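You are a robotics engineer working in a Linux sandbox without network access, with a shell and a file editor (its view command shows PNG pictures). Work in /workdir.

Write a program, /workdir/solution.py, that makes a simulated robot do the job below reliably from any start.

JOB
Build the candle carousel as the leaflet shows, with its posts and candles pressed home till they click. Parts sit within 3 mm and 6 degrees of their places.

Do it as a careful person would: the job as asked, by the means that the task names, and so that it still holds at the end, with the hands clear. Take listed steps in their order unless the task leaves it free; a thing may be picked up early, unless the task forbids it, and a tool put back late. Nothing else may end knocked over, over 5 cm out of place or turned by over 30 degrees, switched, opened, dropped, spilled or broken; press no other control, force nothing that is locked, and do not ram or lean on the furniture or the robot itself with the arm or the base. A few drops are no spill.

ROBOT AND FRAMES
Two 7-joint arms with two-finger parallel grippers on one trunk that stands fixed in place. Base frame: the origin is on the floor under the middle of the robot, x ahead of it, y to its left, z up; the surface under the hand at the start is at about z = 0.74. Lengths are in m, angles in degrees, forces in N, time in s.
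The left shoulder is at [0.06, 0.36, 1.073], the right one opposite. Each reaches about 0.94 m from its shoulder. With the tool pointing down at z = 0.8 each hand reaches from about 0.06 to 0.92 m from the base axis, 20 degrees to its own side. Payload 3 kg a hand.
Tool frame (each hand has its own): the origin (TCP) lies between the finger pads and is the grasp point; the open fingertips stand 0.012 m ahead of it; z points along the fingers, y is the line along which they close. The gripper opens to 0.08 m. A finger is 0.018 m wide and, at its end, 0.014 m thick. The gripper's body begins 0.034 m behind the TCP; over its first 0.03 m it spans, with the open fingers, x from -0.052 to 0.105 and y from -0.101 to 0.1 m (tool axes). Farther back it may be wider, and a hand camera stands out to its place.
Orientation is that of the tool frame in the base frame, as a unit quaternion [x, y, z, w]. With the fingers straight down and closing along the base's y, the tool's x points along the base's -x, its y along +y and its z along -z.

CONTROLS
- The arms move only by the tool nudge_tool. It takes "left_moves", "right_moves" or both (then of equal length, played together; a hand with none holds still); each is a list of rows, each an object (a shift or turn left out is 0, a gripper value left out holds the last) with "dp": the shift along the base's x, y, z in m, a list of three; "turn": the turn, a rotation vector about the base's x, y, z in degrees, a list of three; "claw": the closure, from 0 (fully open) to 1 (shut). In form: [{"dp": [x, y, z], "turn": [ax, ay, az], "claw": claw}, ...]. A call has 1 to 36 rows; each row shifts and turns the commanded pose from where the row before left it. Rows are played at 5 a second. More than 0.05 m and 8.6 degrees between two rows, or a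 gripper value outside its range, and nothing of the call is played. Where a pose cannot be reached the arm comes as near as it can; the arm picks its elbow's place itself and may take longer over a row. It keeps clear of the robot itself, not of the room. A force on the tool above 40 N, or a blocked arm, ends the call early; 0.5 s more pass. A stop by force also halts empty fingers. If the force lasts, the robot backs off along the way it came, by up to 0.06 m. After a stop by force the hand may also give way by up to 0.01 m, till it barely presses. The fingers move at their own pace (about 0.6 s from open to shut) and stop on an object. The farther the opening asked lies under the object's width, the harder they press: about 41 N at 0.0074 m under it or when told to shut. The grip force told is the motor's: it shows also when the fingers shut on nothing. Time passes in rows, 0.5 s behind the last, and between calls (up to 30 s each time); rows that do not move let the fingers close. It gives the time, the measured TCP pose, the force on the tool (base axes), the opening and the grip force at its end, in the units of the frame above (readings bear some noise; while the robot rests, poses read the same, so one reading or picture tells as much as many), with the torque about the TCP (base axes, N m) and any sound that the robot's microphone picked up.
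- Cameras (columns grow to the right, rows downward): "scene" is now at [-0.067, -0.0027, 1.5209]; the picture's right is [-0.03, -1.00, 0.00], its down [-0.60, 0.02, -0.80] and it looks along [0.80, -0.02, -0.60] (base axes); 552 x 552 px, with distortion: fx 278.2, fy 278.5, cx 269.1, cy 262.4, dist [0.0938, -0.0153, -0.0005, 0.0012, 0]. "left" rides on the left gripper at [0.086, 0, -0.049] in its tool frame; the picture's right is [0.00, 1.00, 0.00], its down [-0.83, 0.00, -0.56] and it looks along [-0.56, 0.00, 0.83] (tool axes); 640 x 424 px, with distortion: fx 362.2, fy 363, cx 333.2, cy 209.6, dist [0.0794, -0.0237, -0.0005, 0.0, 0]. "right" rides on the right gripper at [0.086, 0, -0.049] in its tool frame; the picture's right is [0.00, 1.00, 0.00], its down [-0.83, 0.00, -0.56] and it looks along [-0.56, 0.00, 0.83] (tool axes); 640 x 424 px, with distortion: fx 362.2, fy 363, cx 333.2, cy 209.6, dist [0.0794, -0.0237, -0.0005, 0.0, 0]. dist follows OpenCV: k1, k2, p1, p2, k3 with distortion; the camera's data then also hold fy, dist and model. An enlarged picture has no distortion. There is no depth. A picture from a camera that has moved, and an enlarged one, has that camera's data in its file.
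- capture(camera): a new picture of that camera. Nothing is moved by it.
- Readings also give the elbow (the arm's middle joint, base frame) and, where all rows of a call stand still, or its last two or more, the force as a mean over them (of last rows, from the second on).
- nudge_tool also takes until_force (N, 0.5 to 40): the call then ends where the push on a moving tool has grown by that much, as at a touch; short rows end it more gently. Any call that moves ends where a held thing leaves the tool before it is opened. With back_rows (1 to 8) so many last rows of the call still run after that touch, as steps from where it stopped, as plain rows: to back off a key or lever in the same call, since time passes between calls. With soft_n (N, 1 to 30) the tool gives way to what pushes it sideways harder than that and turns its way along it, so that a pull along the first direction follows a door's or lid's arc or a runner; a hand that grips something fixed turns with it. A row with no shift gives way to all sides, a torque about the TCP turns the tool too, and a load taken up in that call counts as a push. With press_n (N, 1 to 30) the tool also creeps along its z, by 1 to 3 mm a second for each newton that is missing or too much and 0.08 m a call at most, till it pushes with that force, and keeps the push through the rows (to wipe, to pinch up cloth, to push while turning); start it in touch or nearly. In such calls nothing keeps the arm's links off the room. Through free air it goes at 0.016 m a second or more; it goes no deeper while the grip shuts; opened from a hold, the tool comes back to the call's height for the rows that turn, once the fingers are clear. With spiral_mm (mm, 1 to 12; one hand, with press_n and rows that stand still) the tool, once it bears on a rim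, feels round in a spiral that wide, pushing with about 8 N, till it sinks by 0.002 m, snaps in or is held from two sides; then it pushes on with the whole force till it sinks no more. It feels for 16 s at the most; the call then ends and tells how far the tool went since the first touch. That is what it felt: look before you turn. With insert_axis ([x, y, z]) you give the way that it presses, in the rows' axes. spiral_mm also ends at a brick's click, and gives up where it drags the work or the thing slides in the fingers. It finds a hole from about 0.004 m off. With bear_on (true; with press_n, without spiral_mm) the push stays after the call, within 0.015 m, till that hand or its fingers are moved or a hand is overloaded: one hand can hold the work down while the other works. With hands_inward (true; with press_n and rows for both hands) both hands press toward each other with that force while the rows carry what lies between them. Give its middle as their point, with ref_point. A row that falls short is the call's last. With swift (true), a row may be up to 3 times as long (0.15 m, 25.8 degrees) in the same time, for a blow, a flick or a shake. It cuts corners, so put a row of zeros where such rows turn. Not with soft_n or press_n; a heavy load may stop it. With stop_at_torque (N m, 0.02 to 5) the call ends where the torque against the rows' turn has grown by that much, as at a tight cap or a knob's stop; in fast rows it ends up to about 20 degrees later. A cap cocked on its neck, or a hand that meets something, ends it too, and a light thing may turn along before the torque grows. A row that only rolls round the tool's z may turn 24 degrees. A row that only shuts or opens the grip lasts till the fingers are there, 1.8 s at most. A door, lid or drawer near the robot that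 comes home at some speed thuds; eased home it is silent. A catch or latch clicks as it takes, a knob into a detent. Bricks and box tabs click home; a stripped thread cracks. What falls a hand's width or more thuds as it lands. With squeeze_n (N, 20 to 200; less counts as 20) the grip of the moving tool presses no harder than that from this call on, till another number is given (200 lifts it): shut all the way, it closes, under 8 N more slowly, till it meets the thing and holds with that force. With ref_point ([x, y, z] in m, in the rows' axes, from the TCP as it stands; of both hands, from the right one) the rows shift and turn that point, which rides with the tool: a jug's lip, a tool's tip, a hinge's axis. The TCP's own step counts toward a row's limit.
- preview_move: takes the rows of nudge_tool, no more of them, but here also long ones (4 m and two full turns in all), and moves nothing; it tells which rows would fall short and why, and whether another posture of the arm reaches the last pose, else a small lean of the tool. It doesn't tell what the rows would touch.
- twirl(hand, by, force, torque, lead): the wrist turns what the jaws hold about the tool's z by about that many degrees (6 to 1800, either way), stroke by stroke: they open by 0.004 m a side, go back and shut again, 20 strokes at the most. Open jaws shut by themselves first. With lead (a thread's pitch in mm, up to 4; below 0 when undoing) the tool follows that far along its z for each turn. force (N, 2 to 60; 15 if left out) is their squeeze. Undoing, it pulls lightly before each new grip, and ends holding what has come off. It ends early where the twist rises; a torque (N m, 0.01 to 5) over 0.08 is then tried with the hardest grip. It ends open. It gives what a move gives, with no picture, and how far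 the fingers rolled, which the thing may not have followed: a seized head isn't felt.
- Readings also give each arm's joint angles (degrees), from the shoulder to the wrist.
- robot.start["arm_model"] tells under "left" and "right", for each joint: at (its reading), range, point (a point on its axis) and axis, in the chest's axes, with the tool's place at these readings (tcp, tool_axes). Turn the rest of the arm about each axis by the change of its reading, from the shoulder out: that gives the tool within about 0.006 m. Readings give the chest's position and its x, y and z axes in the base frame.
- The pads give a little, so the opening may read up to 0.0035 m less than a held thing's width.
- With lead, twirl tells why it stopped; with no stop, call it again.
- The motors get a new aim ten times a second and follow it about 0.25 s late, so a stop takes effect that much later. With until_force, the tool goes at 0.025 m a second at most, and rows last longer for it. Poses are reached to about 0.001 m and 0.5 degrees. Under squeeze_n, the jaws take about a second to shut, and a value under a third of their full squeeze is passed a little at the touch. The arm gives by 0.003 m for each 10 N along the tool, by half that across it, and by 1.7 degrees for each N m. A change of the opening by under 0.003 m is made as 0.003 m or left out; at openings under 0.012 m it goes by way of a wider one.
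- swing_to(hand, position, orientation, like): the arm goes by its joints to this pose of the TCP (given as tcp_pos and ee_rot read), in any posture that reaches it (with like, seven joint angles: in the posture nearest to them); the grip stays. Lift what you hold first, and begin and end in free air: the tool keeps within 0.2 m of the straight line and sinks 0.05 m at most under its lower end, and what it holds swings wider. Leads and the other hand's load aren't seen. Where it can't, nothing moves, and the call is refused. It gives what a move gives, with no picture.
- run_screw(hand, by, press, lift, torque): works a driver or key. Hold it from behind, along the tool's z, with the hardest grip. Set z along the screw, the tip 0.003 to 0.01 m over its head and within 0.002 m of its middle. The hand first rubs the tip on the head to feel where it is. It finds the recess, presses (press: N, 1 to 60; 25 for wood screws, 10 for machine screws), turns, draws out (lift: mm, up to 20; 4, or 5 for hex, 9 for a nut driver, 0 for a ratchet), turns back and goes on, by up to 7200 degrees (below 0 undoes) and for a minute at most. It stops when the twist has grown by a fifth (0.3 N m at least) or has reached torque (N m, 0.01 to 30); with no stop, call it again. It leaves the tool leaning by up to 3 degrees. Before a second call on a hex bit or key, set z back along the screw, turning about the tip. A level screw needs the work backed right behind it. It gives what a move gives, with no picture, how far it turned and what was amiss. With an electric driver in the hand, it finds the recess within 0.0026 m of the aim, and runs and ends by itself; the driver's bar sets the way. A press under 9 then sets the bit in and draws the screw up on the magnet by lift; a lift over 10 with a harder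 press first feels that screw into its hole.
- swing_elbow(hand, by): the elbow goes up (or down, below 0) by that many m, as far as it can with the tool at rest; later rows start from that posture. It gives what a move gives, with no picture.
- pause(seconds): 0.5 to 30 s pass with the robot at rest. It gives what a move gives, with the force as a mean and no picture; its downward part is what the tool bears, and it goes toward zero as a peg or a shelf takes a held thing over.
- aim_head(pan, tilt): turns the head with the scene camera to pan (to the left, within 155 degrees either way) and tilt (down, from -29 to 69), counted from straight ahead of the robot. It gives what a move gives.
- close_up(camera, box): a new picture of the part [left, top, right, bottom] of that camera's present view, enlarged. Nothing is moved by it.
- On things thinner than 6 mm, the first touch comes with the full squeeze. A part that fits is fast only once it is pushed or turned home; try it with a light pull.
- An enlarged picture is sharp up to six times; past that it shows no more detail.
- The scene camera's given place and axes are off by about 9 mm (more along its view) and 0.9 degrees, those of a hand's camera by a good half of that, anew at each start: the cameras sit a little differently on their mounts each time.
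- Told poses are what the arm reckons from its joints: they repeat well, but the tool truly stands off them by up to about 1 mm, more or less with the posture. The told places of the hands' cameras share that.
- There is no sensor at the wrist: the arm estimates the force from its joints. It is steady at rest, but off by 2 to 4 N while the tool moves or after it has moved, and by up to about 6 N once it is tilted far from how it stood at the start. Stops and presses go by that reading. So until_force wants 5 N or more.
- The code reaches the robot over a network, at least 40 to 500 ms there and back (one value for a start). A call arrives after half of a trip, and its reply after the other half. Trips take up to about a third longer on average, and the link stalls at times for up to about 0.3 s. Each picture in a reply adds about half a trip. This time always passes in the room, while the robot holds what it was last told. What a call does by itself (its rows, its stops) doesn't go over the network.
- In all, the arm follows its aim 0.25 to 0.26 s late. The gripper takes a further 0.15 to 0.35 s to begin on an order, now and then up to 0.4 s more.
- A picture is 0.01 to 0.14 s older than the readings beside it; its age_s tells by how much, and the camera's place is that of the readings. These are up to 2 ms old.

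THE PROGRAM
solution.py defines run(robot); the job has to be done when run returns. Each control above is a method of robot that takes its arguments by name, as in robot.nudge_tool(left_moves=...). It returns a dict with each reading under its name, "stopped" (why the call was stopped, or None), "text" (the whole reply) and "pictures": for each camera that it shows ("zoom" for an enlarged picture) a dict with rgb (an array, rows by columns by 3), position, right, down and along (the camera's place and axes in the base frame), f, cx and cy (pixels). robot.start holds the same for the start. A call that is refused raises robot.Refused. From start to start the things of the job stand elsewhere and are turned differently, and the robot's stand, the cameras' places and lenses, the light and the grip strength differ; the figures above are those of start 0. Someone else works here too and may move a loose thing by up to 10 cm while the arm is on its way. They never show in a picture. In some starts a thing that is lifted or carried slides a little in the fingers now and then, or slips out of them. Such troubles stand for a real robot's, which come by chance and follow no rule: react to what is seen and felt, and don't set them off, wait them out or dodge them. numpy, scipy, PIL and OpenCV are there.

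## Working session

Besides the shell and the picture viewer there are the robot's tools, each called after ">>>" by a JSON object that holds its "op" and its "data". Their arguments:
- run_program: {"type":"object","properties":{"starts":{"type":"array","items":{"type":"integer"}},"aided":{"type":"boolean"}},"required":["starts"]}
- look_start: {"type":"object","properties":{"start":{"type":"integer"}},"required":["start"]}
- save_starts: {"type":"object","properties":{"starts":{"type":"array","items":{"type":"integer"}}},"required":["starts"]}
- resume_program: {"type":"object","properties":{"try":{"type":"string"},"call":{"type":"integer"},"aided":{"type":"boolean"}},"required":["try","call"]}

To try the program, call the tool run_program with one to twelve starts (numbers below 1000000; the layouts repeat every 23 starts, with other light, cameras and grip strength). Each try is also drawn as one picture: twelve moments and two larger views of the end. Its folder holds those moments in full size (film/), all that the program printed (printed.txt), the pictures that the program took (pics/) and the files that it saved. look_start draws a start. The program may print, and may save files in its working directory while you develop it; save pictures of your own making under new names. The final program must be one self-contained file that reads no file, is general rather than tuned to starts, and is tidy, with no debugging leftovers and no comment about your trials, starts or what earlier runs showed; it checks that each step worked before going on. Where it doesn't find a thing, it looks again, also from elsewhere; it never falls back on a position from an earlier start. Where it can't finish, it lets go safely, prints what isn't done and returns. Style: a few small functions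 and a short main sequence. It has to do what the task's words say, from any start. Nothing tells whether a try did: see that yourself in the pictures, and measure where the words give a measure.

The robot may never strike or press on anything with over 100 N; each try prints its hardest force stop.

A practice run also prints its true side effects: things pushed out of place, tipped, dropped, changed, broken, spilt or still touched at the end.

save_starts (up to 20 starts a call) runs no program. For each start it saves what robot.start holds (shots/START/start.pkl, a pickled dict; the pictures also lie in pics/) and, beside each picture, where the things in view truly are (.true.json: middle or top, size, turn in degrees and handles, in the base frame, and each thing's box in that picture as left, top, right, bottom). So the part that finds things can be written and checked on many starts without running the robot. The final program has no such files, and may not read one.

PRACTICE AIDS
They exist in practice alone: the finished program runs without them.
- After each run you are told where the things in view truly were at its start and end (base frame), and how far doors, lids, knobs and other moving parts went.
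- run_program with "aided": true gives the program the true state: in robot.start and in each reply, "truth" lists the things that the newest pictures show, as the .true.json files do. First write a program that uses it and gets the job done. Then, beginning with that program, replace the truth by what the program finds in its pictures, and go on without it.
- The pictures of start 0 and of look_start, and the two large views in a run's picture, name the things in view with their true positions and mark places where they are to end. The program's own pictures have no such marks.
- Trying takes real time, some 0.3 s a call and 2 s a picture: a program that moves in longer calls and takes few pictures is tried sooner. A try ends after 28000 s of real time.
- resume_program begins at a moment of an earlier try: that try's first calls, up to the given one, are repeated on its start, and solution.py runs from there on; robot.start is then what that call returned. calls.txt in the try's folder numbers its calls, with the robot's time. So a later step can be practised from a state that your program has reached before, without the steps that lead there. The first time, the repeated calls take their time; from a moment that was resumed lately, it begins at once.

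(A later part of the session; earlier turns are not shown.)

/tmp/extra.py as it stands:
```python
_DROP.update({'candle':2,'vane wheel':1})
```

```bash
cd /workdir && cat src/e_job.py; cat ed.py; cat dev_tail.py
```

```text
# ---------------------------------------------------------------- choosing how to take and bring a part

GAPE = 12 * MM            # how much wider than a part the fingers open
HOVER = 0.06              # height of the last look before a grasp
WORK_X = 0.60             # where the base is in easy reach of both hands
FROM_ABOVE = grid(range(0, 360, 15), range(-20, 31, 10))    # grasps, as yaw and pitch in the part's frame
PLUMB = grid(range(0, 360, 15), [0])
ASLANT = grid([0], range(35, 56, 5))                        # of a fallen part, to set it upright
ACROSS = (0, 70), (0, 90), (180, -90), (180, -110)          # of a fallen part, to carry it as it lies


@dataclass(eq=False)
class Seat:
    on: Kind
    place: tuple          # in mm, on the part that carries it
    filled: bool = False

    def pose(self, bench):
        return bench.all_of(self.on)[0].pose @ frame(np.multiply(self.place, MM)) @ turned("z", 45)


def effort(hand, pose, shape, cloud):
    """What it costs to bring the open hand down to a pose: the arm's strain and the nearness of things."""
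    strain = max(hand.strain(pose), hand.strain(raised(pose, 0.12)))
    if strain == np.inf or shape.lowest(pose) < TABLE:
        return np.inf
    balls = hand.balls(pose)
    tall = cloud[cloud[:, 2] > balls[:, 2].min() - 0.1]
    gap = min(cdist(balls, tall).min(initial=1), balls[:, 2].min() - MAT) - FOREARM
    near = cloud[(cloud[:, 2] > pose[2, 3] - 0.07) & (norm(cloud[:, :2] - pose[:2, 3], axis=1) < 0.22)]
    gap = min(gap, *(shape.distance(apply(inv(raised(pose, height)), near)) for height in (0, 0.03, 0.06, 0.09)))
    return strain + (max(0.018 - gap, 0) / 0.006) ** 2 if gap > MM else np.inf


def grasps(part, ways, height=None):
    """The tool's poses in a part's frame; over a fallen part they keep the hand clear of what it lies on."""
    shape = hand_shape(part.kind.width + GAPE)
    for yaw, pitch in ways:
        tool = part.pose @ frame((0, 0, height or part.kind.grip)) @ tool_attitude(yaw, pitch)
        dip = max(part.shape.lowest(part.pose) + 1.5 * MM - shape.lowest(tool), 0)
        if dip < 0.011:
            yield yaw, pitch, inv(part.pose) @ raised(tool, dip)


def seat_period(kind):
    """The turns by which a part may differ on its seat; 0: any."""
    return 90 if kind is CROSS else 0


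def best_placing(bench, hand, part, seat, grasp):
    """The least effort to bring a part held by grasp to a seat, and the tool's pose there."""
    shape, cloud = hand_shape(part.kind.width + GAPE), bench.cloud(but=part)
    poses = [seat.pose(bench) @ turned("z", yaw) @ grasp for yaw in range(0, 360, seat_period(part.kind) or 15)]
    return min(((effort(hand, pose, shape, cloud), pose) for pose in poses), key=first)


def choose(bench, kind, seats):
    """The hand, part, grasp and seat for the next move, if there is one; the hardest seat comes first."""
    shape, picks, plans = hand_shape(kind.width + GAPE), {}, []
    for part in bench.loose(kind):
        cloud, ways = bench.cloud(but=part), grasps(part, ASLANT if part.fallen else FROM_ABOVE)
        for hand, (yaw, pitch, grasp) in itertools.product(bench.hands, ways):
            cost, key = effort(hand, part.pose @ grasp, shape, cloud), (hand, pitch, yaw % (seat_period(kind) or 15))
            if cost < picks.get(key, [np.inf])[0]:
                picks[key] = cost, hand, part, grasp
    for seat in seats:
        best = (np.inf,)
        for cost, hand, part, grasp in sorted(picks.values(), key=first):
            if cost < best[0] and (total := cost + best_placing(bench, hand, part, seat, grasp)[0]) < best[0]:
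                best = total, hand, part, grasp, seat
        if best[0] < np.inf:
            plans.append(best)
    return max(plans, key=lambda plan: -plan[0] if plan[2].fallen else plan[0])[1:] if plans else None


def choose_detour(bench, part, seats):
    """The hand, grasp and free spot by way of which a part that cannot go straight to a seat gets there."""
    shape, cloud = hand_shape(part.kind.width + GAPE), bench.cloud(but=part)
    if part.fallen:
        laid, later_ways = Part(part.kind, part.shape.lying()), ASLANT
        ways = [(10 * abs(share - 0.4), grasp) for share in np.arange(0.1, 0.95, 0.1)
                for *_, grasp in grasps(part, ACROSS, share * part.shape.height)]
    else:
        laid, later_ways = Part(part.kind, np.eye(4)), PLUMB[:2]
        ways = [(0, grasp) for *_, grasp in grasps(part, PLUMB)]
    now = [(cost + effort(hand, part.pose @ grasp, shape, cloud), hand, grasp)
           for hand in bench.hands for cost, grasp in ways]
    later = [(min(best_placing(bench, hand, part, seat, grasp)[0] for seat in seats), hand, grasp)
             for hand in bench.hands for *_, grasp in grasps(laid, later_ways)]

    def easiest(options, pose):
        return min(((cost + effort(hand, pose @ grasp, shape, cloud), hand, grasp)
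                    for cost, hand, grasp in sorted(options, key=first)[:5]), key=first)

    plans = []
    for pose in bench.free_places(laid, cloud):
        if (onward := easiest(later, pose)[0]) < np.inf:
            cost, hand, grasp = easiest(now, pose)
            plans.append((cost + onward + 5 * apart(pose, part.pose), hand, grasp, pose))
    cost, *plan = min(plans, key=first, default=[np.inf])
    if cost == np.inf:
        raise Trouble(f"no hand can bring a {part.kind.name} to its seat")
    return plan


# ---------------------------------------------------------------- handling

def fetch(bench, hand, part, grasp):
    """Takes hold of a part, after making sure that it is still there."""
    if hand.twisted:
        hand.park()
    hand.set_opening(part.kind.width + GAPE)
    bench.travel(hand, raised(part.pose @ grasp, HOVER))
    hand.go(raised(part.pose @ grasp, HOVER), until_force=8)
    view = hand.look()
    if fit_resting([view], part, bench.parts, doubt=8 * MM) < SEEN:
        raise Trouble(f"the {part.kind.name} is not where it was")
    if part.kind is CANDLE and part.fallen and lies_reversed(view, part):
        part.pose = unrolled(part.pose @ frame((0, 0, 67 * MM)) @ turned("y", 180))
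        raise Trouble("the candle lies the other way round")
    hand.go(raised(part.pose @ grasp, HOVER - 0.01))
    hand.move(part.pose @ grasp, until_force=8)
    if apart(hand.pose, part.pose @ grasp) > 7 * MM:
        raise Trouble(f"the fingers met something on their way to the {part.kind.name}")
    hand.set_opening(0)
    part.pass_to(hand)
    part.taken_from, part.gripped = part.pose, part.local
    if not hand.holds(part):
        raise Trouble(f"the fingers missed the {part.kind.name}")


def fit_held(bench, views, part, swings, freedom):
    """Measures how a part sits in the fingers, where it may have slid or swung; tells whether it is seen there."""
    hand, believed = part.carrier, part.local
    if not hand.holds(part):
        raise Trouble(f"the {part.kind.name} slipped out")
    pivot = hand.pose @ nearest_twin(frame(rotation=part.gripped[:3, :3]), np.eye(4), 0)
    starts = [hand.pose @ turned("y", swing) @ part.gripped @ frame((0, 0, -slide * MM))
              for swing, slide in grid(swings, (0, 2, 4, 6, 8, 10, 13, 16, 20, -3))]
    seen = best_fit(views, [part], bench.parts, starts, lambda: pivot, freedom) > 0.33
    if not seen:
        part.local = believed
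    return seen


def measure_held(bench, hand, part):
    """Measures a held part and the work in one picture; tells whether the part is seen."""
    view = hand.look()
    seen = fit_held(bench, [view], part, [0], (0.5, 0.6, 2, 1, 0.5, 3))
    bench.locate_work([view])
    return seen


def inspect(bench, hand, part):
    """Shows a held part to the other hand's camera too, which sees how it leans in the fingers."""
    other, shown = bench.hands[hand.name == "left"], frame((0.55, 0.08 * hand.side, 1.0)) @ tool_attitude(0, 0)
    bench.travel(hand, shown)
    hand.go(shown)
    other.go(frame(part.middle) @ tool_attitude(-90 * other.side, 35) @ frame((0.08, 0, -0.2)))
    views = [hand.look(), other.look()]
    views[1].hand = Body(hand_shape(hand.opening), hand.pose)
    if not fit_held(bench, views, part, (0, 6, -6, 12, -12, 20, -20), (2, 0.6, 2, 1, 5, 3)):
        raise Trouble(f"the {part.kind.name} is not seen in the fingers")
    part.gripped = part.local


def seated(bench, part, seat):
    """The pose on its seat that is nearest to the part's present one."""
    return nearest_twin(seat.pose(bench), part.pose, seat_period(part.kind))


def align(bench, hand, part, seat, height):
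    """Brings a held part onto its seat's axis, as the camera sees both, and tells whether it is there."""
    for _ in range(4):
        if not hand.move(raised(seated(bench, part, seat), height) @ inv(part.local), until_force=8):
            return False
        measure_held(bench, hand, part)
        error = inv(seated(bench, part, seat)) @ part.pose
        if norm(error[:2, 3]) < 0.6 * MM and lean(error) < 0.8 or norm(error[:2, 3]) > 0.01:
            break
    return norm(error[:2, 3]) < 2 * MM and lean(error) < 3


def insert(bench, hand, part, seat, feel):
    """Lowers a held part onto its seat, if need be feeling for the hole; tells whether it went all the way."""
    hand.heard = ""
    stops = [mouth + 8 * MM for mouth in part.kind.mouths] + [0]
    for above, below in zip(stops, stops[1:]):
        if not align(bench, hand, part, seat, above):
            return False
        target = raised(seated(bench, part, seat), below)
        hand.move(raised(target, above - below - 2 * MM) @ inv(part.local))
        hand.move(raised(target, -2 * MM) @ inv(part.local), until_force=7)
        if feel and hand.holds(part) and part.pose[2, 3] > target[2, 3] + 3 * MM:
            hand.play([{}] * 5, press_n=10, spiral_mm=4, insert_axis=[0, 0, -1])
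        if not hand.holds(part) or part.pose[2, 3] > target[2, 3] + 3 * MM:
            return False
    return True


def press_home(hand):
    """Pushes ever harder till the part clicks, and tells whether it did."""
    step, pushed = 3 * MM, 0
    while "snap" not in hand.heard:
        if pushed > 0.03 or not hand.play([{"dp": [0, 0, -step]}]):
            return "snap" in hand.heard
        pushed += step
    hand.play([{"dp": [0, 0, pushed]}])
    return True


def put(bench, hand, part, seat):
    """Brings a held part to its seat and home; where its lean in the fingers is in doubt, it is inspected first."""
    doubtful, inspected = lean(part.taken_from) > 15, False
    for attempt in range(4):
        if doubtful and not inspected:
            inspect(bench, hand, part)
            inspected = True
        cost, pose = best_placing(bench, hand, part, seat, inv(part.local))
        if cost == np.inf:
            break
        expected = seat.pose(bench)
        bench.travel(hand, raised(pose, part.kind.mouths[0] + 0.02))
        seen = measure_held(bench, hand, part) or inspected
        if seen and apart(seat.pose(bench), expected) < 0.01 and insert(bench, hand, part, seat, feel=attempt > 0):
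            if not part.kind.clicks or press_home(hand):
                return
        doubtful = attempt > 0 or not seen
    raise Trouble(f"the {part.kind.name} does not go onto its seat")


def release(hand, part):
    hand.set_opening(part.kind.width + GAPE)
    part.pass_to(None)
    hand.go(raised(hand.pose, HOVER))


def set_down(bench, hand, part, pose):
    """Lowers a held part at a pose till it touches, and lets go of it."""
    bench.travel(hand, raised(pose, 0.01) @ inv(part.local))
    hand.move(raised(pose, -8 * MM) @ inv(part.local), until_force=7)
    release(hand, part)


def confirm(bench, hand, part, seat):
    """Makes sure that a part has stayed on its seat, and counts it to the work from now on."""
    view = hand.look()
    bench.locate_work([view])
    part.pose = seated(bench, part, seat)
    mark, target = fit_resting([view], part, bench.parts), seated(bench, part, seat)
    if mark < SEEN or apart(part.pose, target) > 3 * MM or lean(part.pose, target) > 5:
        raise Trouble(f"the {part.kind.name} did not stay on its seat")
    part.pose = target
    part.pass_to(bench.all_of(seat.on)[0])
    seat.filled = True


def free_hands(bench):
    """Puts back what the hands hold, opens them, and untwists the arms."""
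    for hand in bench.hands:
        part = next((part for part in bench.parts if part.carrier is hand), None)
        if part and (part.kind is BASE or not hand.holds(part)):
            part.pose = part.pose if part.kind is BASE else part.taken_from
            release(hand, part)
        if hand.twisted:
            hand.park()
        if part and hand.holds(part):
            set_down(bench, hand, part, part.taken_from)


def draw_base_near(bench, views):
    """Slides the base over bare table till its far side is in reach too."""
    base, ring = bench.base, np.c_[around(0.125, 36), np.full(36, TABLE)]

    def drawback(shift):
        points = ring + (*base.pose[:2, 3] + shift, 0)
        bare = [view.lookup(view.masks["grey"], view.pixels(points[view.shows(points, bench.parts)])) for view in views]
        return 30 * (1 - np.concatenate(bare).mean()) + 25 * shift[0] + 10 * abs(shift[1])

    if base.pose[0, 3] < WORK_X + 0.03:
        return
    shift = min(grid(np.arange(WORK_X - base.pose[0, 3], 0, 0.01), np.arange(-0.04, 0.041, 0.005)), key=drawback)
    cup = min(around(86 * MM, 4), key=lambda at: apply(base.pose, (*at, 0))[0])
    shape, cloud, slide = hand_shape(BASE.width + GAPE), bench.cloud(but=base), frame((*shift, 0))
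    ways = [(hand, frame((*cup, 0)) @ grasp) for hand in bench.hands
            for *_, grasp in grasps(base, PLUMB)]
    costs = [sum(effort(hand, move @ base.pose @ grasp, shape, cloud) for move in (np.eye(4), slide))
             for hand, grasp in ways]
    if shift[0] < -0.02 and min(costs) < np.inf:
        hand, grasp = ways[np.argmin(costs)]
        fetch(bench, hand, base, grasp)
        hand.move(slide @ hand.pose, stride=0.008, until_force=15)
        release(hand, base)
        bench.locate_work([hand.look()])


# ---------------------------------------------------------------- the job

def leaflet():
    """The steps in their order: a kind of part, and the seats that it may take."""
    pegs = [Seat(TURNTABLE, (x, y, 6)) for x, y in around(31, 3)]
    return [(TURNTABLE, [Seat(BASE, (0, 0, 24))]),
            (FIR, pegs),
            (SNOWMAN, pegs),
            (POST, [Seat(BASE, (x, y, 20)) for x, y in around(66, 4, 45)]),
            (CROSS, [Seat(BASE, (0, 0, 125))]),
            (SPINDLE, [Seat(BASE, (0, 0, 36))]),
            (CANDLE, [Seat(BASE, (x, y, 23)) for x, y in around(86, 4)]),
            (WHEEL, [Seat(BASE, (0, 0, 168))])]


def build_in(bench, kind, seats):
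    """Brings one part to one of the seats or, where no hand can, to a spot from which one can."""
    if plan := choose(bench, kind, seats):
        hand, part, grasp, seat = plan
        fetch(bench, hand, part, grasp)
        put(bench, hand, part, seat)
        release(hand, part)
        confirm(bench, hand, part, seat)
    else:
        part = bench.loose(kind)[0]
        hand, grasp, spot = choose_detour(bench, part, seats)
        fetch(bench, hand, part, grasp)
        set_down(bench, hand, part, spot)
        bench.survey()


def do_step(bench, kind, seats):
    """Builds in all parts of a kind; after a mishap it looks the table over and tries again."""
    unsure = bool(bench.missing())
    for _ in range(kind.count + 9):
        free = [seat for seat in seats if not seat.filled]
        try:
            if unsure:
                free_hands(bench)
                hints = [Part(kind, seat.pose(bench) @ way) for seat in free for way in attitudes(kind, False)]
                draw_base_near(bench, bench.survey(hints))
            build_in(bench, kind, free)
            unsure = False
        except Trouble as trouble:
            print(f"Trying again: {trouble}.")
            unsure = True
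            for hand in bench.hands:
                hand.mishaps.append(hand.pose)
        if not bench.unbuilt(kind):
            return
    raise Trouble(f"too many tries with a {kind.name}")


def run(robot):
    bench = Bench(robot)
    try:
        bench.find_base()
        for kind, seats in leaflet():
            do_step(bench, kind, seats)
        print("The carousel is built.")
    except (Trouble, robot.Refused) as trouble:
        undone = ", ".join(f"{bench.unbuilt(kind)} x {kind.name}" for kind, _ in leaflet() if bench.unbuilt(kind))
        print(f"Stopped: {trouble}. Not in place: {undone}.")
    with suppress(Trouble, robot.Refused):
        free_hands(bench)
    for hand in bench.hands:
        with suppress(Trouble, robot.Refused):
            hand.park()
def sub(path, old, new, n=1):
    s=open(path).read()
    assert s.count(old)>=1, (path, old)
    open(path,'w').write(s.replace(old,new) if n==0 else s.replace(old,new,n))
def between(path, a, b, new):
    s=open(path).read(); i=s.index(a); j=s.index(b,i) if b else len(s)
    open(path,'w').write(s[:i]+new+s[j:])
A,B,C,D,E=['/workdir/src/%s.py'%n for n in ('a_geometry','b_vision','c_hand','d_bench','e_job')]


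# ================= development only
import pickle as _pk, time as _tm, traceback as _tb, sys as _sys
np.set_printoptions(precision=1, suppress=True, linewidth=220)
_F = None; _LOG = []; _R = None; _VIEWS = []
def _log(*a):
    print('%4d %6.1f' % (len(_LOG), _R.t), *a, file=_F, flush=True)
def _p(T):
    return '%s lean %.1f spin %.0f' % (T[:3, 3] * 1e3, lean(T), spin(T))
class _Proxy:
    def __init__(s, r): s.r = r; s.start = r.start; s.Refused = r.Refused; s.t = 0; s.truth = {}
    def __getattr__(s, n):
        def call(**k):
            out = getattr(s.r, n)(**k)
            s.t = out.get('t', s.t)
            keep = dict(out); keep['pictures'] = {c: dict(v, rgb=cv2.imencode('.png', v['rgb'])[1]) for c, v in out.get('pictures', {}).items()}
            _LOG.append((n, k, keep))
            if out.get('truth'): s.truth = out['truth']
            if out.get('stopped') or 'heard' in out['text']:
                h = 'left' if 'left_moves' in k else 'right'
                _log('   ->', (out.get('stopped') or '')[:110], [x for x in out['text'].split('\n') if 'heard' in x], out.get(h + '_tcp_pos'), out.get(h + '_contact_force'), out.get(h + '_gripper_width'))
            return out
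        return call
def _vs(part):
    ts = [t for t in _R.truth if part.kind.name in t['name']]
    if not ts: return ''
    d = min((part.middle - t['centre'] for t in ts), key=norm)
    return 'vs truth %s' % (d * 1e3)
def _wrap(owner, name, after=None, before=None):
    f = owner[name] if isinstance(owner, dict) else getattr(owner, name)
    def g(*a, **k):
        if before: before(*a, **k)
        t0 = _tm.process_time()
        try: r = f(*a, **k)
        except Trouble as e:
            _log('TROUBLE in', name, e); raise
        if after: after(r, _tm.process_time() - t0, *a, **k)
        return r
    if isinstance(owner, dict): owner[name] = g
    else: setattr(owner, name, g)
_G = globals(); _B = []
def _alook(v, dt, hand):
    _VIEWS.append(dict(call=len(_LOG), hand=hand.name, cam=v.pose, tool=hand.pose, opening=hand.opening, white=hand.white,
        parts=[(p.kind.name, p.pose, None if p.carrier is None else 'hand' if isinstance(p.carrier, Hand) else p.carrier.kind.name) for p in _B[0].parts]))
    _VIEWS[-1]['stands'] = [([k.name for k in KIT if k.stand is s.shape][0], s.pose) for s in _B[0].stands]
    _R.lastview = v
_wrap(Bench, '__init__', lambda r, dt, b, robot: _B.append(b))
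_wrap(Hand, 'look', _alook)
_wrap(Hand, 'calibrate', lambda r, dt, h, b: _log('calibrated', h.name, h.mount[:3, 3] * 1e3, Rotation.from_matrix(h.mount[:3, :3]).as_rotvec(degrees=True) * 10, _p(b.pose), _vs(b)))
def _asurvey(views, dt, b, hints=()):
    _log('survey %d views %.0fs' % (len(views), dt))
    for p in b.parts: _log('    ', p.kind.name, _p(p.pose), '%.2f' % agreement(views, [p], b.parts), 'seated' if p.carrier else _vs(p))
_wrap(Bench, 'survey', _asurvey)
_wrap(Bench, 'locate_work', lambda r, dt, b, views: _log('   work', _p(b.base.pose), '%.2f' % agreement(views, [b.base], b.parts), _vs(b.base), *['tt %s %.2f' % (_p(t.local), agreement(views, [t], b.parts)) for t in b.all_of(TURNTABLE) if t.carrier is b.base and not b.all_of(POST)[0].carrier]))
_wrap(_G, 'choose', lambda r, dt, b, k, s: _log('CHOOSE none') if r is None else _log('CHOOSE %.0fs' % dt, r[0].name, r[1].kind.name, _p(r[1].pose), '| tool', _p(r[1].pose @ r[2]), '| seat', np.array(r[3].place)))
_wrap(_G, 'choose_detour', lambda r, dt, b, p, s: _log('DETOUR %.0fs' % dt, r[0].name, p.kind.name, _p(p.pose), '| tool', _p(p.pose @ r[1]), '| to', _p(r[2])))
_wrap(_G, 'inspect', lambda r, dt, b, h, p: _log('   inspected', _p(p.local), '%.2f' % agreement([_R.lastview], [p], b.parts), _vs(p), '%.1fs' % dt))
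_wrap(_G, 'fetch', lambda r, dt, b, h, p, g: _log('  fetched', _p(p.pose), _vs(p), 'w %.1f' % (h.opening * 1e3), 'local', _p(p.local)))
_wrap(_G, 'measure_held', lambda r, dt, b, h, p: _log('   held', _p(p.local), '%.2f' % agreement([_R.lastview], [p], b.parts), 'w %.1f' % (h.opening * 1e3), _vs(p), '%.1fs' % dt))
_wrap(_G, 'align', lambda r, dt, b, h, p, s, z: _log('  aligned', r, _p(inv(seated(b, p, s)) @ p.pose), '| tool', _p(h.pose)))
_wrap(_G, 'insert', lambda r, dt, b, h, p, s, feel: _log('  inserted', r, _p(inv(seated(b, p, s)) @ p.pose)))
_wrap(_G, 'press_home', lambda r, dt, h: _log('  pressed', r))
_fr = fit_resting; _last = {}
def fit_resting(views, part, scene, **k):
    before = part.pose; m = _fr(views, part, scene, **k)
    if part in scene and len(views) == 1: _log('   rest', part.kind.name, 'moved', (part.pose - before)[:3, 3] * 1e3, 'lean %.1f' % lean(part.pose), '%.2f' % m, _vs(part))
    return m
_wrap(_G, 'confirm', lambda r, dt, b, h, p, s: _log('DONE', p.kind.name))
_wrap(_G, 'put'); _wrap(_G, 'draw_base_near', lambda r, dt, b, v: _log('base at', _p(b.base.pose)))
_DROP = {}
_put = put
def put(bench, hand, part, seat):
    if _DROP.get(part.kind.name, 0) > 0:
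        _DROP[part.kind.name] -= 1
        rng = np.random.default_rng(int(abs(_R.start['left_tcp_pos'][0] * 1e4 + len(_LOG))))
        hand.go(raised(hand.pose, rng.uniform(0.05, 0.15)))
        hand.go(frame((*rng.uniform(-0.02, 0.02, 2), 0)) @ hand.pose @ turned('y', rng.uniform(-4, 4)))
        _log('DROPPING', part.kind.name, _p(part.pose))
        hand.set_opening(0.05); hand.play([{}] * 5); hand.set_opening(0)
        raise Trouble('dropped on purpose')
    return _put(bench, hand, part, seat)
_run = run
def run(robot):
    global _F, _R
    _F = open('log.txt', 'w'); _R = _Proxy(robot)
    try: _run(_R)
    except Exception:
        _tb.print_exc(file=_F); _F.flush(); raise
    finally:
        _log('END cpu %.0f' % _tm.process_time())
        _pk.dump(dict(start={k: v for k, v in robot.start.items()}, log=_LOG, views=_VIEWS), open('log.pkl', 'wb'))
```

```bash
cd /workdir && ls runs | tail -30 && cat lg.sh ev.py rp.py mkres.py && head -70 runs/023_start8/log.txt | cut -c1-220
```

```text
008_start0
009_start0
010_start0
011_start0
011_start8
012_start0
012_start8
013_start0
014_start1
014_start2
014_start3
014_start4
015_start0
016_start3
017_start3
018_start5
018_start6
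019_start5
019_start7
020_start5
021_start10
021_start11
021_start9
022_start5
023_start10
023_start11
023_start27
023_start6
023_start8
023_start9
#!/bin/bash
# lg.sh run from to : log lines without survey listings and work lines
awk -v a=$2 -v b=$3 '$1>=a && $1<=b' /workdir/runs/$1/log.txt | grep -v -E "^ *[0-9]+ +[0-9.]+      |${4:-   work}" | sed -e 's/the force on the tool changed by as much as was asked; the commanded pose now li/touch/' -e 's/stopped in row/row/' -e 's/  */ /g' | cut -c1-180
"""ev.py run...: true slides, drops and moves, merged with the troubles in the log"""
from rp import *
from scipy.optimize import linear_sum_assignment
import re
def events(name):
    R=Run(name);items=[];ev=[]
    for call,(n,k,o) in enumerate(R.log,1):
        if not o.get('truth') or 'left_tcp_pos' not in o: continue
        tools={h:frame(o[h+'_tcp_pos'],Rotation.from_quat(o[h+'_ee_rot']).as_matrix()) for h in ('left','right')}
        for nm in {t['name'] for t in o['truth']}:
            ts=[t for t in o['truth'] if t['name']==nm];old=[i for i in items if i['name']==nm]
            pred=[apply(tools[i['in']],i['loc']) if i['in'] else i['c'] for i in old]
            a,b=linear_sum_assignment(cdist(pred,[t['centre'] for t in ts])) if old else ([],[])
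            for j in range(len(ts)):
                if j not in b: items.append(dict(name=nm,c=np.array(ts[j]['centre']),tilt=0,**{'in':None}))
            for i,j in zip(a,b):
                it,t=old[i],ts[j];c=np.array(t['centre']);tilt=t.get('tilt',0)
                h=[h for h in tools if o[h+'_grasp_force']>10 and o[h+'_gripper_width']>0.004 and norm(apply(inv(tools[h]),c)[:2])<(0.1 if 'base' in nm and norm(apply(inv(tools[h]),c)[2]-0.019)<0.005 else 0.025 if 'fir' in nm or 'snow' in nm or 'turnt' in nm or 'cross' in nm or 'wheel' in nm else 0.04) and abs(apply(inv(tools[h]),c)[1])<(0.1 if 'base' in nm else 0.008) and abs(apply(inv(tools[h]),c)[2]-0.02)<(0.05 if 'spind' in nm else 0.03)]
                h=h[0] if h else None
                if h:
                    loc=apply(inv(tools[h]),c)
                    if it['in']!=h: it['loc']=loc;it['tilt']=tilt
                    elif norm(loc-it['loc'])>0.0022 or abs(tilt-it['tilt'])>2:
                        ev.append((call,'** SLID %s %s tilt %s->%s z %.0f w %.1f'%(nm,(loc-it['loc'])*1e3,it['tilt'],tilt,c[2]*1e3,o[h+'_gripper_width']*1e3)));it['loc']=loc;it['tilt']=tilt
                    it['c']=c
                elif it['in']:
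                    d=c-apply(tools[it['in']],it['loc'])
                    if norm(d)>0.004: ev.append((call,'** FELL %s %s now %s tilt %s'%(nm,d*1e3,c*1e3,tilt)))
                    it['c']=c;it['tilt']=tilt
                elif (norm(c-it['c'])>0.003 or abs(tilt-it['tilt'])>2):
                    ev.append((call,'** MOVED %s %s now %s tilt %s'%(nm,(c-it['c'])*1e3,c*1e3,tilt)));it['c']=c;it['tilt']=tilt
                it['in']=h
    for l in open(R.dir+'/log.txt'):
        if re.search('TROUBLE|(inserted|pressed|aligned) False|limit|heard: (?!snap)|END',l): ev.append((int(l.split()[0]),' '.join(l.split()[2:])[:110]))
    last=None
    for c,e in sorted(ev,key=first):
        if 'TROUBLE' in e and last and last[0]==c and 'TROUBLE' in last[1]: continue
        print(c,re.sub(' +',' ',e));last=c,e
for n in sys.argv[1:]: print('==',n);events(n)
import pickle,sys,glob,time
exec(''.join(open(f).read() for f in sorted(glob.glob('/workdir/src/*.py'))))
np.set_printoptions(precision=1,suppress=True,linewidth=200)
KN={k.name:k for k in KIT}
def P(T): return '%s lean %.1f spin %.0f'%(T[:3,3]*1e3,lean(T),spin(T))
class Run:
    def __init__(s,name):
        s.dir=glob.glob(f'/workdir/runs/{name}*')[0];d=pickle.load(open(s.dir+'/log.pkl','rb'));s.log=d['log'];s.views={v['call']:v for v in d['views']};s.start=d['start']
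    def view(s,call):
        v=s.views[call];c=dict(s.log[call-1][2]['pictures'][v['hand']]);c['rgb']=cv2.imdecode(c['rgb'],1)
        V=View(c,v['cam'],v['white'],Body(Shape(boxes=fingers(v['opening'])),v['tool']));V.rgb=c['rgb'];V.truth=s.log[call-1][2].get('truth',[]);V.call=call
        parts=[Part(KN[n],T) for n,T,_ in v['parts']]
        for p,(n,T,car) in zip(parts,v['parts']):
            if car=='hand': p.pass_to(V.hand)
            elif car: p.pass_to([q for q in parts if q.kind.name==car][0])
        return V,parts
def draw(V,parts,show=None,z=1,box=None,lines=True):
    im=cv2.resize(V.rgb,None,fx=z,fy=z,interpolation=cv2.INTER_CUBIC)[...,::-1].copy()
    for p in (parts if show is None else show) if lines else []:
        for u in V.outline(p,parts)[1]: cv2.circle(im,tuple(np.round((u+.5)*z-.5).astype(int).tolist()),0 if z<3 else 1,(0,255,0),-1)
    if box is not None: im=im[max(0,int(box[1]*z)):int(box[3]*z),max(0,int(box[0]*z)):int(box[2]*z)]
    im=im[::-1,::-1].copy();cv2.putText(im,str(V.call),(4,16),0,.5,(0,255,255),1);return im
def tile(ims,cols,out='/tmp/m.png'):
    H=max(i.shape[0] for i in ims);W=max(i.shape[1] for i in ims);M=np.zeros(((len(ims)+cols-1)//cols*H,cols*W,3),np.uint8)
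    for k,i in enumerate(ims): M[k//cols*H:k//cols*H+i.shape[0],k%cols*W:k%cols*W+i.shape[1]]=i
    cv2.imwrite(out,M)
def vs(V,part):
    ts=[t for t in V.truth if part.kind.name in t['name']]
    return min((part.middle-t['centre'] for t in ts),key=norm)*1e3 if ts else np.full(3,np.nan)
def zoomview(R,call,k):
    V,parts=R.view(call);c=dict(R.log[call-1+k][2]['pictures']['zoom']);c['rgb']=cv2.imdecode(c['rgb'],1)
    Z=View(c,V.pose,R.views[call]['white'],V.hand);Z.rgb=c['rgb'];Z.truth=V.truth;Z.call=call+k;return Z,parts,V
if __name__=='__main__':
    R=Run(sys.argv[1]);tile([draw(*R.view(int(c.rstrip('n'))),lines=not c.endswith('n')) for c in sys.argv[2:]],2)
"""mkres.py run call [extra.py]: dev build that goes on from the state logged at the last look at or before call"""
import sys,os
from rp import *
R=Run(sys.argv[1]);call=int(sys.argv[2])
hands={}
for c,v in R.views.items():
    if c>call: break
    pic=R.log[c-1][2]['pictures']; pic=pic.get(v['hand'])
    last=v
    if pic is None: continue
    axes=Rotation.from_matrix(np.c_[pic["right"],pic["down"],pic["along"]]).as_matrix()
    hands[v['hand']]=((inv(frame(apply(v['tool'],CAMERA),axes))@v['cam']).tolist(),np.array(v['white']).tolist())
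parts=[(n,T.tolist(),car if car!='hand' else last['hand']) for n,T,car in last['parts']]
stands=[(n,T.tolist()) for n,T in last.get('stands') or [(n,T) for v in R.views.values() if len(v['parts'])==16 for n,T,_ in v['parts'] if KN[n].stand][:9]]
os.system('./mk.sh dev')
open('solution.py','a').write(f'''

_HANDS={hands!r}
_PARTS={parts!r}
_STANDS={stands!r}
def _resume(robot):
    r=robot.pause(seconds=0.5)
    robot.start=dict(r,pictures={{n:dict(rgb=np.zeros((9,9,3),np.uint8)) for n in ('left','right')}})
    bench,steps=Bench(robot),leaflet()
    for h in bench.hands: h.posture=[5,-10,5,135,0,57,10]; h.mount,h.white=np.array(_HANDS[h.name][0]),np.array(_HANDS[h.name][1])
    bench.parts=[Part([k for k in KIT if k.name==n][0],np.array(T)) for n,T,_ in _PARTS]
    for p,(n,T,car) in zip(bench.parts,_PARTS):
        if car in ('left','right'): p.pass_to([h for h in bench.hands if h.name==car][0])
        elif car: p.pass_to([q for q in bench.parts if q.kind.name==car][0])
    bench.stands=[Body([k for k in KIT if k.name==n][0].stand,np.array(T)) for n,T in _STANDS]
    spots=np.array([q.pose[:2,3] for q in bench.stands]); bench.area=np.c_[spots.min(0)-.12,spots.max(0)+.12]
    for kind,seats in steps:
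        for s in seats:
            for p in bench.all_of(kind):
                if norm((p.pose-s.pose(bench))[:3,3])<0.006 and p.carrier not in bench.hands:
                    s.filled=True; p.pass_to(bench.all_of(s.on)[0])
    return bench,steps
def _run(robot):
    bench,steps=_resume(robot)
    try:
        for kind,seats in steps:
            if bench.unbuilt(kind): do_step(bench,kind,seats)
        print('built')
    except Trouble as e: print('stopped',e)
''')
if len(sys.argv)>3: open('solution.py','a').write(open(sys.argv[3]).read())
  36   66.6 calibrated left [ 0.4 -0.5  4.9] [-0.3  5.1 -1.2] [782.8  58.1 740.4] lean 0.0 spin -0 vs truth [0.8 0.1 0.9]
  53   95.5 calibrated right [ 4.9 -1.4 -8.8] [-4.   3.1  0.4] [782.4  57.5 739.5] lean 0.0 spin -0 vs truth [ 0.4 -0.5  0. ]
  77  133.2    work [782.1  57.5 740.4] lean 0.1 spin -0 0.81 vs truth [ 0.1 -0.5  0.9]
  77  133.2 survey 4 views 91s
  77  133.2      base [782.1  57.5 740.4] lean 0.1 spin -0 0.81 vs truth [ 0.1 -0.5  0.9]
  77  133.2      cross [751.7 366.4 746.1] lean 0.1 spin 45 0.91 vs truth [ 0.7 -0.6  0.1]
  77  133.2      spindle [629.9 226.3 746.4] lean 2.7 spin 0 0.90 vs truth [-0.5 -0.5  0.3]
  77  133.2      vane wheel [ 809.9 -201.4  747. ] lean 0.3 spin 14 0.85 vs truth [-1.2 -0.3  1. ]
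  77  133.2      fir [797.6 221.1 746.5] lean 0.0 spin 0 0.85 vs truth [-0.4 -0.9  1. ]
  77  133.2      snowman [657.8 363.4 745.8] lean 0.1 spin -0 0.84 vs truth [ 0.8 -0.6 -0.2]
  77  133.2      post [861.  371.5 746.6] lean 0.2 spin -0 0.82 vs truth [ 0.1 -0.4  1.1]
  77  133.2      post [864.4 311.7 746.8] lean 0.2 spin -0 0.82 vs truth [-0.5 -0.3  1.3]
  77  133.2      turntable [712.4 239.5 745.9] lean 0.2 spin 5 0.84 vs truth [ 0.4 -0.5 -0.1]
  77  133.2      fir [805.8 274.8 746.6] lean 0.0 spin 0 0.80 vs truth [-0.2 -0.2  1.1]
  77  133.2      post [857.4 431.4 746.4] lean 0.1 spin -0 0.79 vs truth [ 0.5 -0.5  0.9]
  77  133.2      post [868.1 251.8 746.8] lean 0.2 spin 0 0.77 vs truth [-0.7 -1.2  1.3]
  77  133.2      candle [ 606.3 -186.4  745.2] lean 0.0 spin 0 0.71 vs truth [-0.7 -0.4  2.2]
  77  133.2      candle [ 609.5 -306.2  744.5] lean 0.0 spin 0 0.70 vs truth [-0.5 -0.2  1.5]
  77  133.2      candle [ 608.  -246.3  744.5] lean 0.0 spin 0 0.69 vs truth [-0.  -0.3  1.5]
  77  133.2      candle [ 604.7 -126.5  745.1] lean 0.0 spin 0 0.69 vs truth [-0.3 -0.5  2.1]
  86  180.4    rest base moved [ 0.8  0.7 -0.1] lean 0.1 0.91 vs truth [0.9 0.2 0.8]
  89  185.1   fetched [782.9  58.2 740.3] lean 0.1 spin -0 vs truth [-0.1  0.2  0.8] w 20.2 local [-22.4  83.2  36.1] lean 179.7 spin -75
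  90  187.4    -> stopped in row 6 (left hand): the force on the tool changed by as much as was asked; the commanded pose now li [] [0.6638, 0.0595, 0.7769] [-3.4, 0.5, -1.3] 0.0202
  94  190.5    work [750.4  59.8 740.2] lean 0.1 spin 0 0.89 vs truth [0.4 0.9 0.7]
  94  190.5 base at [750.4  59.8 740.2] lean 0.1 spin 0
  94  190.5 CHOOSE 1s left turntable [712.4 239.5 745.9] lean 0.2 spin 5 | tool [712.4 239.5 773.9] lean 170.1 spin -25 | seat [ 0  0 24]
 100  201.4    rest turntable moved [0.2 1.  0.3] lean 0.1 0.86 vs truth [0.6 0.5 0.2]
 103  206.2   fetched [712.6 240.5 746.2] lean 0.1 spin 6 vs truth [-0.4 -0.5  0.2] w 21.1 local [-5.4 -0.3 28. ] lean 170.0 spin -30
 107  212.8    work [750.2  59.1 740.3] lean 0.1 spin 0 0.81 vs truth [0.2 0.2 0.8]
 107  212.8    held [-5.2  0.6 27.7] lean 170.0 spin -30 0.87 w 21.1 vs truth [ 0.2 -0.3 -0.2] 0.2s
 110  220.1    work [750.7  59.1 740.3] lean 0.0 spin 0 0.85 vs truth [0.7 0.1 0.8]
 110  220.1    held [-5.   0.6 27.8] lean 170.1 spin -30 0.89 w 21.1 vs truth [ 0.7 -0.3 -0.1] 0.2s
 110  220.1   aligned True [ 0.3  0.3 20.6] lean 0.1 spin 0 | tool [750.6  59.3 813.2] lean 170.0 spin -150
 112  222.6   inserted True [ 0.3 -0.  -0.1] lean 0.0 spin 0
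 116  226.1    work [750.6  59.  740.3] lean 0.0 spin 0 0.84 vs truth [0.6 0.  0.8]
 116  226.1    rest turntable moved [-0.2 -0.3 -0. ] lean 0.1 0.87 vs truth [ 0.4 -0.3  0.3]
 116  226.1 DONE turntable
 116  226.1 CHOOSE 2s left fir [797.6 221.1 746.5] lean 0.0 spin 0 | tool [797.6 221.1 778.5] lean 170.0 spin 30 | seat [31.  0.  6.]
 122  241.8    rest fir moved [ 0.1  1.  -0.2] lean 0.0 0.73 vs truth [-0.3  0.1  0.8]
 125  246.5   fetched [797.7 222.2 746.3] lean 0.0 spin 0 vs truth [ 0.7 -0.9 -0.2] w 19.4 local [ 5.8 -0.5 30.6] lean 170.0 spin 29
 129  253.5    work [750.5  59.2 740.4] lean 0.0 spin 0 0.88 vs truth [0.5 0.2 0.9] tt [-0.1 -0.2 24. ] lean 0.1 spin -120 0.88
 129  253.5    held [ 5.8  0.3 30.8] lean 170.0 spin 30 0.75 w 19.4 vs truth [ 0.8 -0.4  0.1] 0.2s
 132  258.6    work [750.6  59.5 740.5] lean 0.0 spin 0 0.85 vs truth [0.6 0.5 1. ] tt [-0.1 -0.4 24. ] lean 0.1 spin -120 0.82
 132  258.6    held [ 5.8  0.2 30.8] lean 170.0 spin 29 0.67 w 19.4 vs truth [0.1 0.3 0.1] 0.2s
 132  258.6   aligned True [-0.   0.1 16.1] lean 0.2 spin 0 | tool [734.6  32.1 817.9] lean 169.8 spin -120
 134  261.0   inserted True [-0.1  0.1 -1.5] lean 0.2 spin 0
 138  264.2    work [750.6  59.3 740.4] lean 0.0 spin 0 0.90 vs truth [0.6 0.4 0.9] tt [ 0.2  0.2 23.8] lean 0.1 spin -120 0.86
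 138  264.2    rest fir moved [0.2 0.3 0.3] lean 0.0 0.69 vs truth [ 0.7 -0.   1.1]
 138  264.2 DONE fir
 138  264.2 CHOOSE 1s left fir [805.8 274.8 746.6] lean 0.0 spin 0 | tool [805.8 274.8 778.6] lean 170.0 spin 30 | seat [-15.5  26.8   6. ]
 144  277.2    rest fir moved [0.1 0.9 0.1] lean 0.1 0.74 vs truth [-0.1  0.6  1.2]
 147  282.0   fetched [805.9 275.6 746.7] lean 0.1 spin 0 vs truth [-0.1 -0.4  0.2] w 19.6 local [ 5.6  0.3 32.4] lean 170.0 spin 29
 151  286.4    work [750.2  59.6 740.1] lean 0.0 spin 0 0.92 vs truth [0.2 0.6 0.6] tt [ 0.3  0.4 23.9] lean 0.1 spin -120 0.86
 151  286.4    held [ 5.6  0.3 33.2] lean 170.2 spin 29 0.69 w 19.6 vs truth [ 0.2 -0.1 -0.4] 0.2s
 154  291.8    work [750.2  59.6 740.1] lean 0.0 spin 0 0.84 vs truth [0.2 0.6 0.6] tt [ 0.3  0.4 23.9] lean 0.1 spin -120 0.64
 154  291.8    held [ 5.6  0.3 33.1] lean 170.1 spin 29 0.62 w 19.6 vs truth [-0.1  0.3 -0.5] 0.4s
 154  291.8   aligned True [-0.5 -0.2 15.9] lean 0.2 spin -0 | tool [780.8  59.9 819.6] lean 170.2 spin 0
 156  294.3   inserted True [ 0.3  0.4 -1. ] lean 0.3 spin 0
 160  297.4    work [750.   59.6 740.2] lean 0.0 spin 0 0.95 vs truth [-0.   0.6  0.7] tt [-0.   0.3 23.7] lean 0.2 spin -120 0.77
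 160  297.4    rest fir moved [-0.  -0.1  0.5] lean 0.0 0.60 vs truth [-0.1  0.1  0.9]
 160  297.4 DONE fir
 160  297.4 CHOOSE 1s left snowman [657.8 363.4 745.8] lean 0.1 spin -0 | tool [657.8 363.4 770.8] lean 179.9 spin -45 | seat [-15.5 -26.8   6. ]
 166  309.4    rest snowman moved [-0.3  0.6  0.2] lean 0.1 0.83 vs truth [ 0.5 -0.  -0.1]
 169  314.1   fetched [657.5 364.  745.9] lean 0.1 spin -0 vs truth [ 0.5 -0.  -0.1] w 22.7 local [ 0.2 -0.1 25.8] lean 179.7 spin -45
 173  319.1    work [750.2  59.6 740.1] lean 0.1 spin 0 0.87 vs truth [0.2 0.7 0.6] tt [-0.2  0.1 23.8] lean 0.2 spin -120 0.82
 173  319.1    held [ 0.3  0.5 25.4] lean 179.7 spin -45 0.91 w 22.7 vs truth [-0.   0.5  0.4] 0.3s
 176  326.5    work [750.5  59.9 740.4] lean 0.1 spin 0 0.88 vs truth [0.5 1.  0.9] tt [-0.2  0.  23.9] lean 0.1 spin -120 0.95
 176  326.5    held [ 0.3  0.5 25.4] lean 179.6 spin -45 0.62 w 22.7 vs truth [0.7 0.5 0.4] 0.7s
 176  326.5   aligned True [ 0.2 -0.5 16.2] lean 0.1 spin -0 | tool [734.3  86.  811.8] lean 179.4 spin -59
 178  329.3   inserted True [ 0.2  0.4 -1.4] lean 0.4 spin -0
```

```bash
cd /workdir && python ev.py 023_start6 023_start8 023_start9 023_start10 023_start11 023_start27 2>&1 | cut -c1-170
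```

```text
== 023_start6
2 ** MOVED brass spindle [0. 0. 0.] now [638. 178. 821.] tilt 3
90 ** SLID carousel base [-2.2 0.6 -1.2] tilt 0->0 z 759 w 20.4
137 ** MOVED carousel turntable [1. 0. 1.] now [660. 0. 780.] tilt 6
138 ** MOVED carousel turntable [-2. 0. -1.] now [658. 0. 779.] tilt 0
158 ** SLID carousel turntable [-0.3 0.3 -2.6] tilt 0->0 z 779 w 19.6
159 ** FELL carousel turntable [ 1. 0.6 15.9] now [659. 1. 780.] tilt 4
159 ** MOVED wooden fir [0. 2. 2.] now [689. -4. 799.] tilt 4
160 ** MOVED carousel turntable [ 0. -2. -1.] now [659. -1. 779.] tilt 0
160 ** MOVED wooden fir [ 0. -2. -2.] now [689. -6. 797.] tilt 0
181 ** MOVED carousel turntable [0. 0. 1.] now [659. -1. 780.] tilt 5
181 ** MOVED wooden fir [-1. -1. 2.] now [688. -7. 799.] tilt 5
181 ** MOVED wooden fir [-2. -2. 2.] now [647. 27. 799.] tilt 5
182 ** MOVED carousel turntable [ 0. 1. -1.] now [659. 0. 779.] tilt 0
182 ** MOVED wooden fir [ 1. 1. -2.] now [689. -6. 797.] tilt 0
182 ** MOVED wooden fir [ 2. 2. -2.] now [649. 29. 797.] tilt 0
324 ** SLID brass spindle [-0.3 1. 0. ] tilt 3->0 z 989 w 14.8
505 END cpu 206
== 023_start8
2 ** MOVED brass spindle [0. 0. 0.] now [633. 229. 821.] tilt 3
134 ** MOVED carousel turntable [-1. 0. 1.] now [749. 59. 780.] tilt 6
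135 ** MOVED carousel turntable [ 1. 1. -1.] now [750. 60. 779.] tilt 0
156 ** MOVED carousel turntable [1. 0. 0.] now [751. 60. 779.] tilt 4
156 ** MOVED wooden fir [ 2. -1. 2.] now [737. 32. 799.] tilt 4
157 ** MOVED carousel turntable [-1. 0. 0.] now [750. 60. 779.] tilt 0
157 ** MOVED wooden fir [-2. 1. -2.] now [735. 33. 797.] tilt 0
178 ** MOVED carousel turntable [-1. 0. 1.] now [749. 60. 780.] tilt 6
178 ** MOVED wooden fir [-2. 3. 3.] now [779. 63. 800.] tilt 6
178 ** MOVED wooden fir [-2. 2. 3.] now [733. 35. 800.] tilt 6
179 ** MOVED carousel turntable [ 1. -1. -1.] now [750. 59. 779.] tilt 0
179 ** MOVED wooden fir [ 2. -3. -3.] now [781. 60. 797.] tilt 0
179 ** MOVED wooden fir [ 2. -3. -3.] now [735. 32. 797.] tilt 0
331 ** SLID brass spindle [ 0.6 1. -0.3] tilt 4->1 z 989 w 15.0
456 TROUBLE in choose_detour no hand can bring a candle to its seat
477 TROUBLE in choose_detour no hand can bring a candle to its seat
501 TROUBLE in choose_detour no hand can bring a candle to its seat
525 TROUBLE in choose_detour no hand can bring a candle to its seat
549 TROUBLE in choose_detour no hand can bring a candle to its seat
574 TROUBLE in choose_detour no hand can bring a candle to its seat
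598 TROUBLE in choose_detour no hand can bring a candle to its seat
622 TROUBLE in choose_detour no hand can bring a candle to its seat
646 TROUBLE in choose_detour no hand can bring a candle to its seat
670 TROUBLE in choose_detour no hand can bring a candle to its seat
678 END cpu 325
== 023_start9
2 ** MOVED brass spindle [0. 0. 0.] now [578. 292. 821.] tilt 3
89 ** SLID carousel base [-2.6 0.4 -0.5] tilt 0->0 z 758 w 20.8
145 ** MOVED carousel turntable [-1. -1. 1.] now [608. 113. 780.] tilt 6
146 ** MOVED carousel turntable [ 1. 1. -1.] now [609. 114. 779.] tilt 0
173 ** SLID carousel turntable [ 6.5 1.4 -17.3] tilt 0->6 z 780 w 20.0
173 ** MOVED wooden fir [ 2. -2. 2.] now [589. 91. 799.] tilt 6
174 ** MOVED wooden fir [-3. 2. -2.] now [586. 93. 797.] tilt 0
198 ** MOVED carousel turntable [0. 1. 1.] now [609. 115. 780.] tilt 5
198 ** SLID carousel base [ 2.6 -0.1 -16.7] tilt 0->0 z 758 w 23.1
198 ** MOVED wooden fir [0. 3. 3.] now [586. 96. 800.] tilt 5
198 ** MOVED wooden fir [0. 3. 2.] now [638. 108. 799.] tilt 5
199 ** MOVED carousel turntable [ 0. -1. -1.] now [609. 114. 779.] tilt 0
199 ** MOVED wooden fir [ 0. -3. -3.] now [586. 93. 797.] tilt 0
199 ** MOVED wooden fir [ 1. -3. -2.] now [639. 105. 797.] tilt 0
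243 inserted False [ 0.4 1. 12.6] lean 0.3 spin -0
307 inserted False [ 0.5 0.8 12.2] lean 0.2 spin 0
355 ** SLID brass spindle [-0.2 0.6 0.3] tilt 3->0 z 989 w 15.1
421 TROUBLE in put the right hand does not reach its aim
423 ** SLID slim candle [ 0.1 -0.8 0.1] tilt 0->10 z 1081 w 13.8
426 ** SLID slim candle [-0.2 0.8 -0. ] tilt 10->0 z 837 w 13.8
570 END cpu 185
== 023_start10
2 ** MOVED brass spindle [0. 0. 0.] now [554. 242. 821.] tilt 3
136 ** SLID carousel turntable [ 0.6 0.4 -2.3] tilt 0->0 z 779 w 19.8
137 ** FELL carousel turntable [ 0.2 0.4 14.6] now [596. 59. 779.] tilt 2
159 ** MOVED wooden fir [-1. 2. 2.] now [625. 63. 799.] tilt 4
160 ** MOVED wooden fir [ 1. -2. -2.] now [626. 61. 797.] tilt 0
181 ** MOVED carousel turntable [-1. 0. 1.] now [595. 59. 780.] tilt 5
181 ** MOVED wooden fir [-1. -2. 3.] now [625. 59. 800.] tilt 5
181 ** MOVED wooden fir [-2. -2. 2.] now [577. 83. 799.] tilt 5
182 ** MOVED carousel turntable [ 1. 1. -1.] now [596. 60. 779.] tilt 0
182 ** MOVED wooden fir [ 2. 3. -3.] now [627. 62. 797.] tilt 0
182 ** MOVED wooden fir [ 2. 2. -2.] now [579. 85. 797.] tilt 0
223 ** SLID turned post [-5. -0.5 7.1] tilt 0->0 z 942 w 15.6
233 inserted False [-0.2 -0.1 19.8] lean 0.5 spin 0
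243 inserted False [ 0.3 0.5 17.9] lean 0.3 spin -0
246 ** SLID turned post [-1.6 -0.3 -2.2] tilt 0->1 z 968 w 15.6
297 ** MOVED wooden fir [-3. -1. 0.] now [576. 84. 797.] tilt 0
298 ** MOVED wooden fir [-3. -1. 0.] now [624. 61. 797.] tilt 0
324 ** MOVED carousel base [-3. 0. 0.] now [593. 59. 758.] tilt 0
338 ** FELL top cross [ 0.4 0.3 -172.1] now [661. 401. 758.] tilt 0
341 TROUBLE in measure_held the cross slipped out
400 ** SLID brass spindle [-0.3 -0.4 2. ] tilt 3->0 z 987 w 15.2
460 ** MOVED carousel turntable [-3. -1. 0.] now [593. 59. 779.] tilt 0
460 ** MOVED wooden snowman [-3. -1. 0.] now [580. 31. 797.] tilt 0
462 ** MOVED turned post [-3. -1. 0.] now [637. 10. 819.] tilt 0
486 inserted False [ 0.4 0.3 10.8] lean 0.2 spin 0
497 ** SLID slim candle [-0.9 -2. 0.3] tilt 0->1 z 799 w 13.7
542 ** MOVED vane wheel [-3. -2. 0.] now [ 641. -229. 769.] tilt 0
548 ** SLID slim candle [ 0.7 -0.4 -0.3] tilt 0->10 z 979 w 14.1
559 ** SLID slim candle [-0.5 0.1 0.3] tilt 10->1 z 936 w 14.1
580 ** MOVED turned post [-3. 1. 0.] now [543. 14. 819.] tilt 0
637 END cpu 248
== 023_start11
2 ** MOVED brass spindle [0. 0. 0.] now [628. 192. 821.] tilt 3
107 ** SLID carousel turntable [0.9 0.5 3.2] tilt 0->0 z 933 w 20.7
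140 ** MOVED carousel turntable [0. 0. 1.] now [659. 24. 780.] tilt 6
141 ** MOVED carousel turntable [ 0. 1. -1.] now [659. 25. 779.] tilt 0
162 ** MOVED carousel turntable [-1. 0. 0.] now [658. 25. 779.] tilt 4
162 ** MOVED wooden fir [-2. 0. 2.] now [666. -5. 799.] tilt 4
163 ** MOVED carousel turntable [1. 0. 0.] now [659. 25. 779.] tilt 0
163 ** MOVED wooden fir [ 3. 0. -2.] now [669. -5. 797.] tilt 0
192 ** SLID wooden snowman [-0.4 0.5 1.5] tilt 0->7 z 889 w 22.5
199 ** SLID wooden snowman [0.4 0.8 0.1] tilt 7->3 z 797 w 22.5
199 ** MOVED wooden fir [2. 2. 1.] now [630. 33. 798.] tilt 2
324 ** FELL top cross [ -0.2 0.4 -118.4] now [767. 370. 758.] tilt 0
324 TROUBLE in put the left hand was stopped on its way
385 ** SLID brass spindle [-0. 0.1 -0. ] tilt 3->0 z 972 w 15.1
428 ** SLID slim candle [-1.4 1.7 0.1] tilt 0->1 z 799 w 13.9
559 END cpu 197
== 023_start27
2 ** MOVED brass spindle [0. 0. 0.] now [549. 289. 821.] tilt 3
136 ** SLID carousel turntable [ 0.6 -0.3 -3. ] tilt 0->0 z 779 w 19.6
137 ** SLID carousel turntable [ 1.9 0.2 -14.6] tilt 0->3 z 779 w 19.6
168 ** MOVED carousel turntable [1. 1. 1.] now [602. 112. 780.] tilt 6
168 ** MOVED wooden fir [1. 3. 3.] now [618. 87. 800.] tilt 6
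169 ** MOVED carousel turntable [-1. -1. -1.] now [601. 111. 779.] tilt 0
169 ** MOVED wooden fir [-2. -3. -3.] now [616. 84. 797.] tilt 0
196 ** MOVED carousel turntable [0. 0. 1.] now [601. 111. 780.] tilt 5
196 ** SLID carousel base [ 2.1 0.7 -15.2] tilt 0->0 z 758 w 22.6
196 ** MOVED wooden fir [-2. 0. 2.] now [614. 84. 799.] tilt 5
196 ** MOVED wooden fir [-2. 1. 2.] now [615. 138. 799.] tilt 5
197 ** MOVED carousel turntable [ 1. 0. -1.] now [602. 111. 779.] tilt 0
197 ** MOVED wooden fir [ 3. 0. -2.] now [617. 84. 797.] tilt 0
197 ** MOVED wooden fir [ 2. 0. -2.] now [617. 138. 797.] tilt 0
348 ** SLID brass spindle [ 0.2 0.3 -0.4] tilt 3->0 z 990 w 14.8
392 TROUBLE in put the right hand does not reach its aim
394 ** SLID slim candle [-0.4 0.1 -0.3] tilt 0->10 z 1081 w 14.1
397 ** SLID slim candle [0. 0.4 0.4] tilt 10->0 z 882 w 14.1
539 inserted False [ 0.5 -0.2 6.8] lean 0.2 spin 0
589 END cpu 187
```

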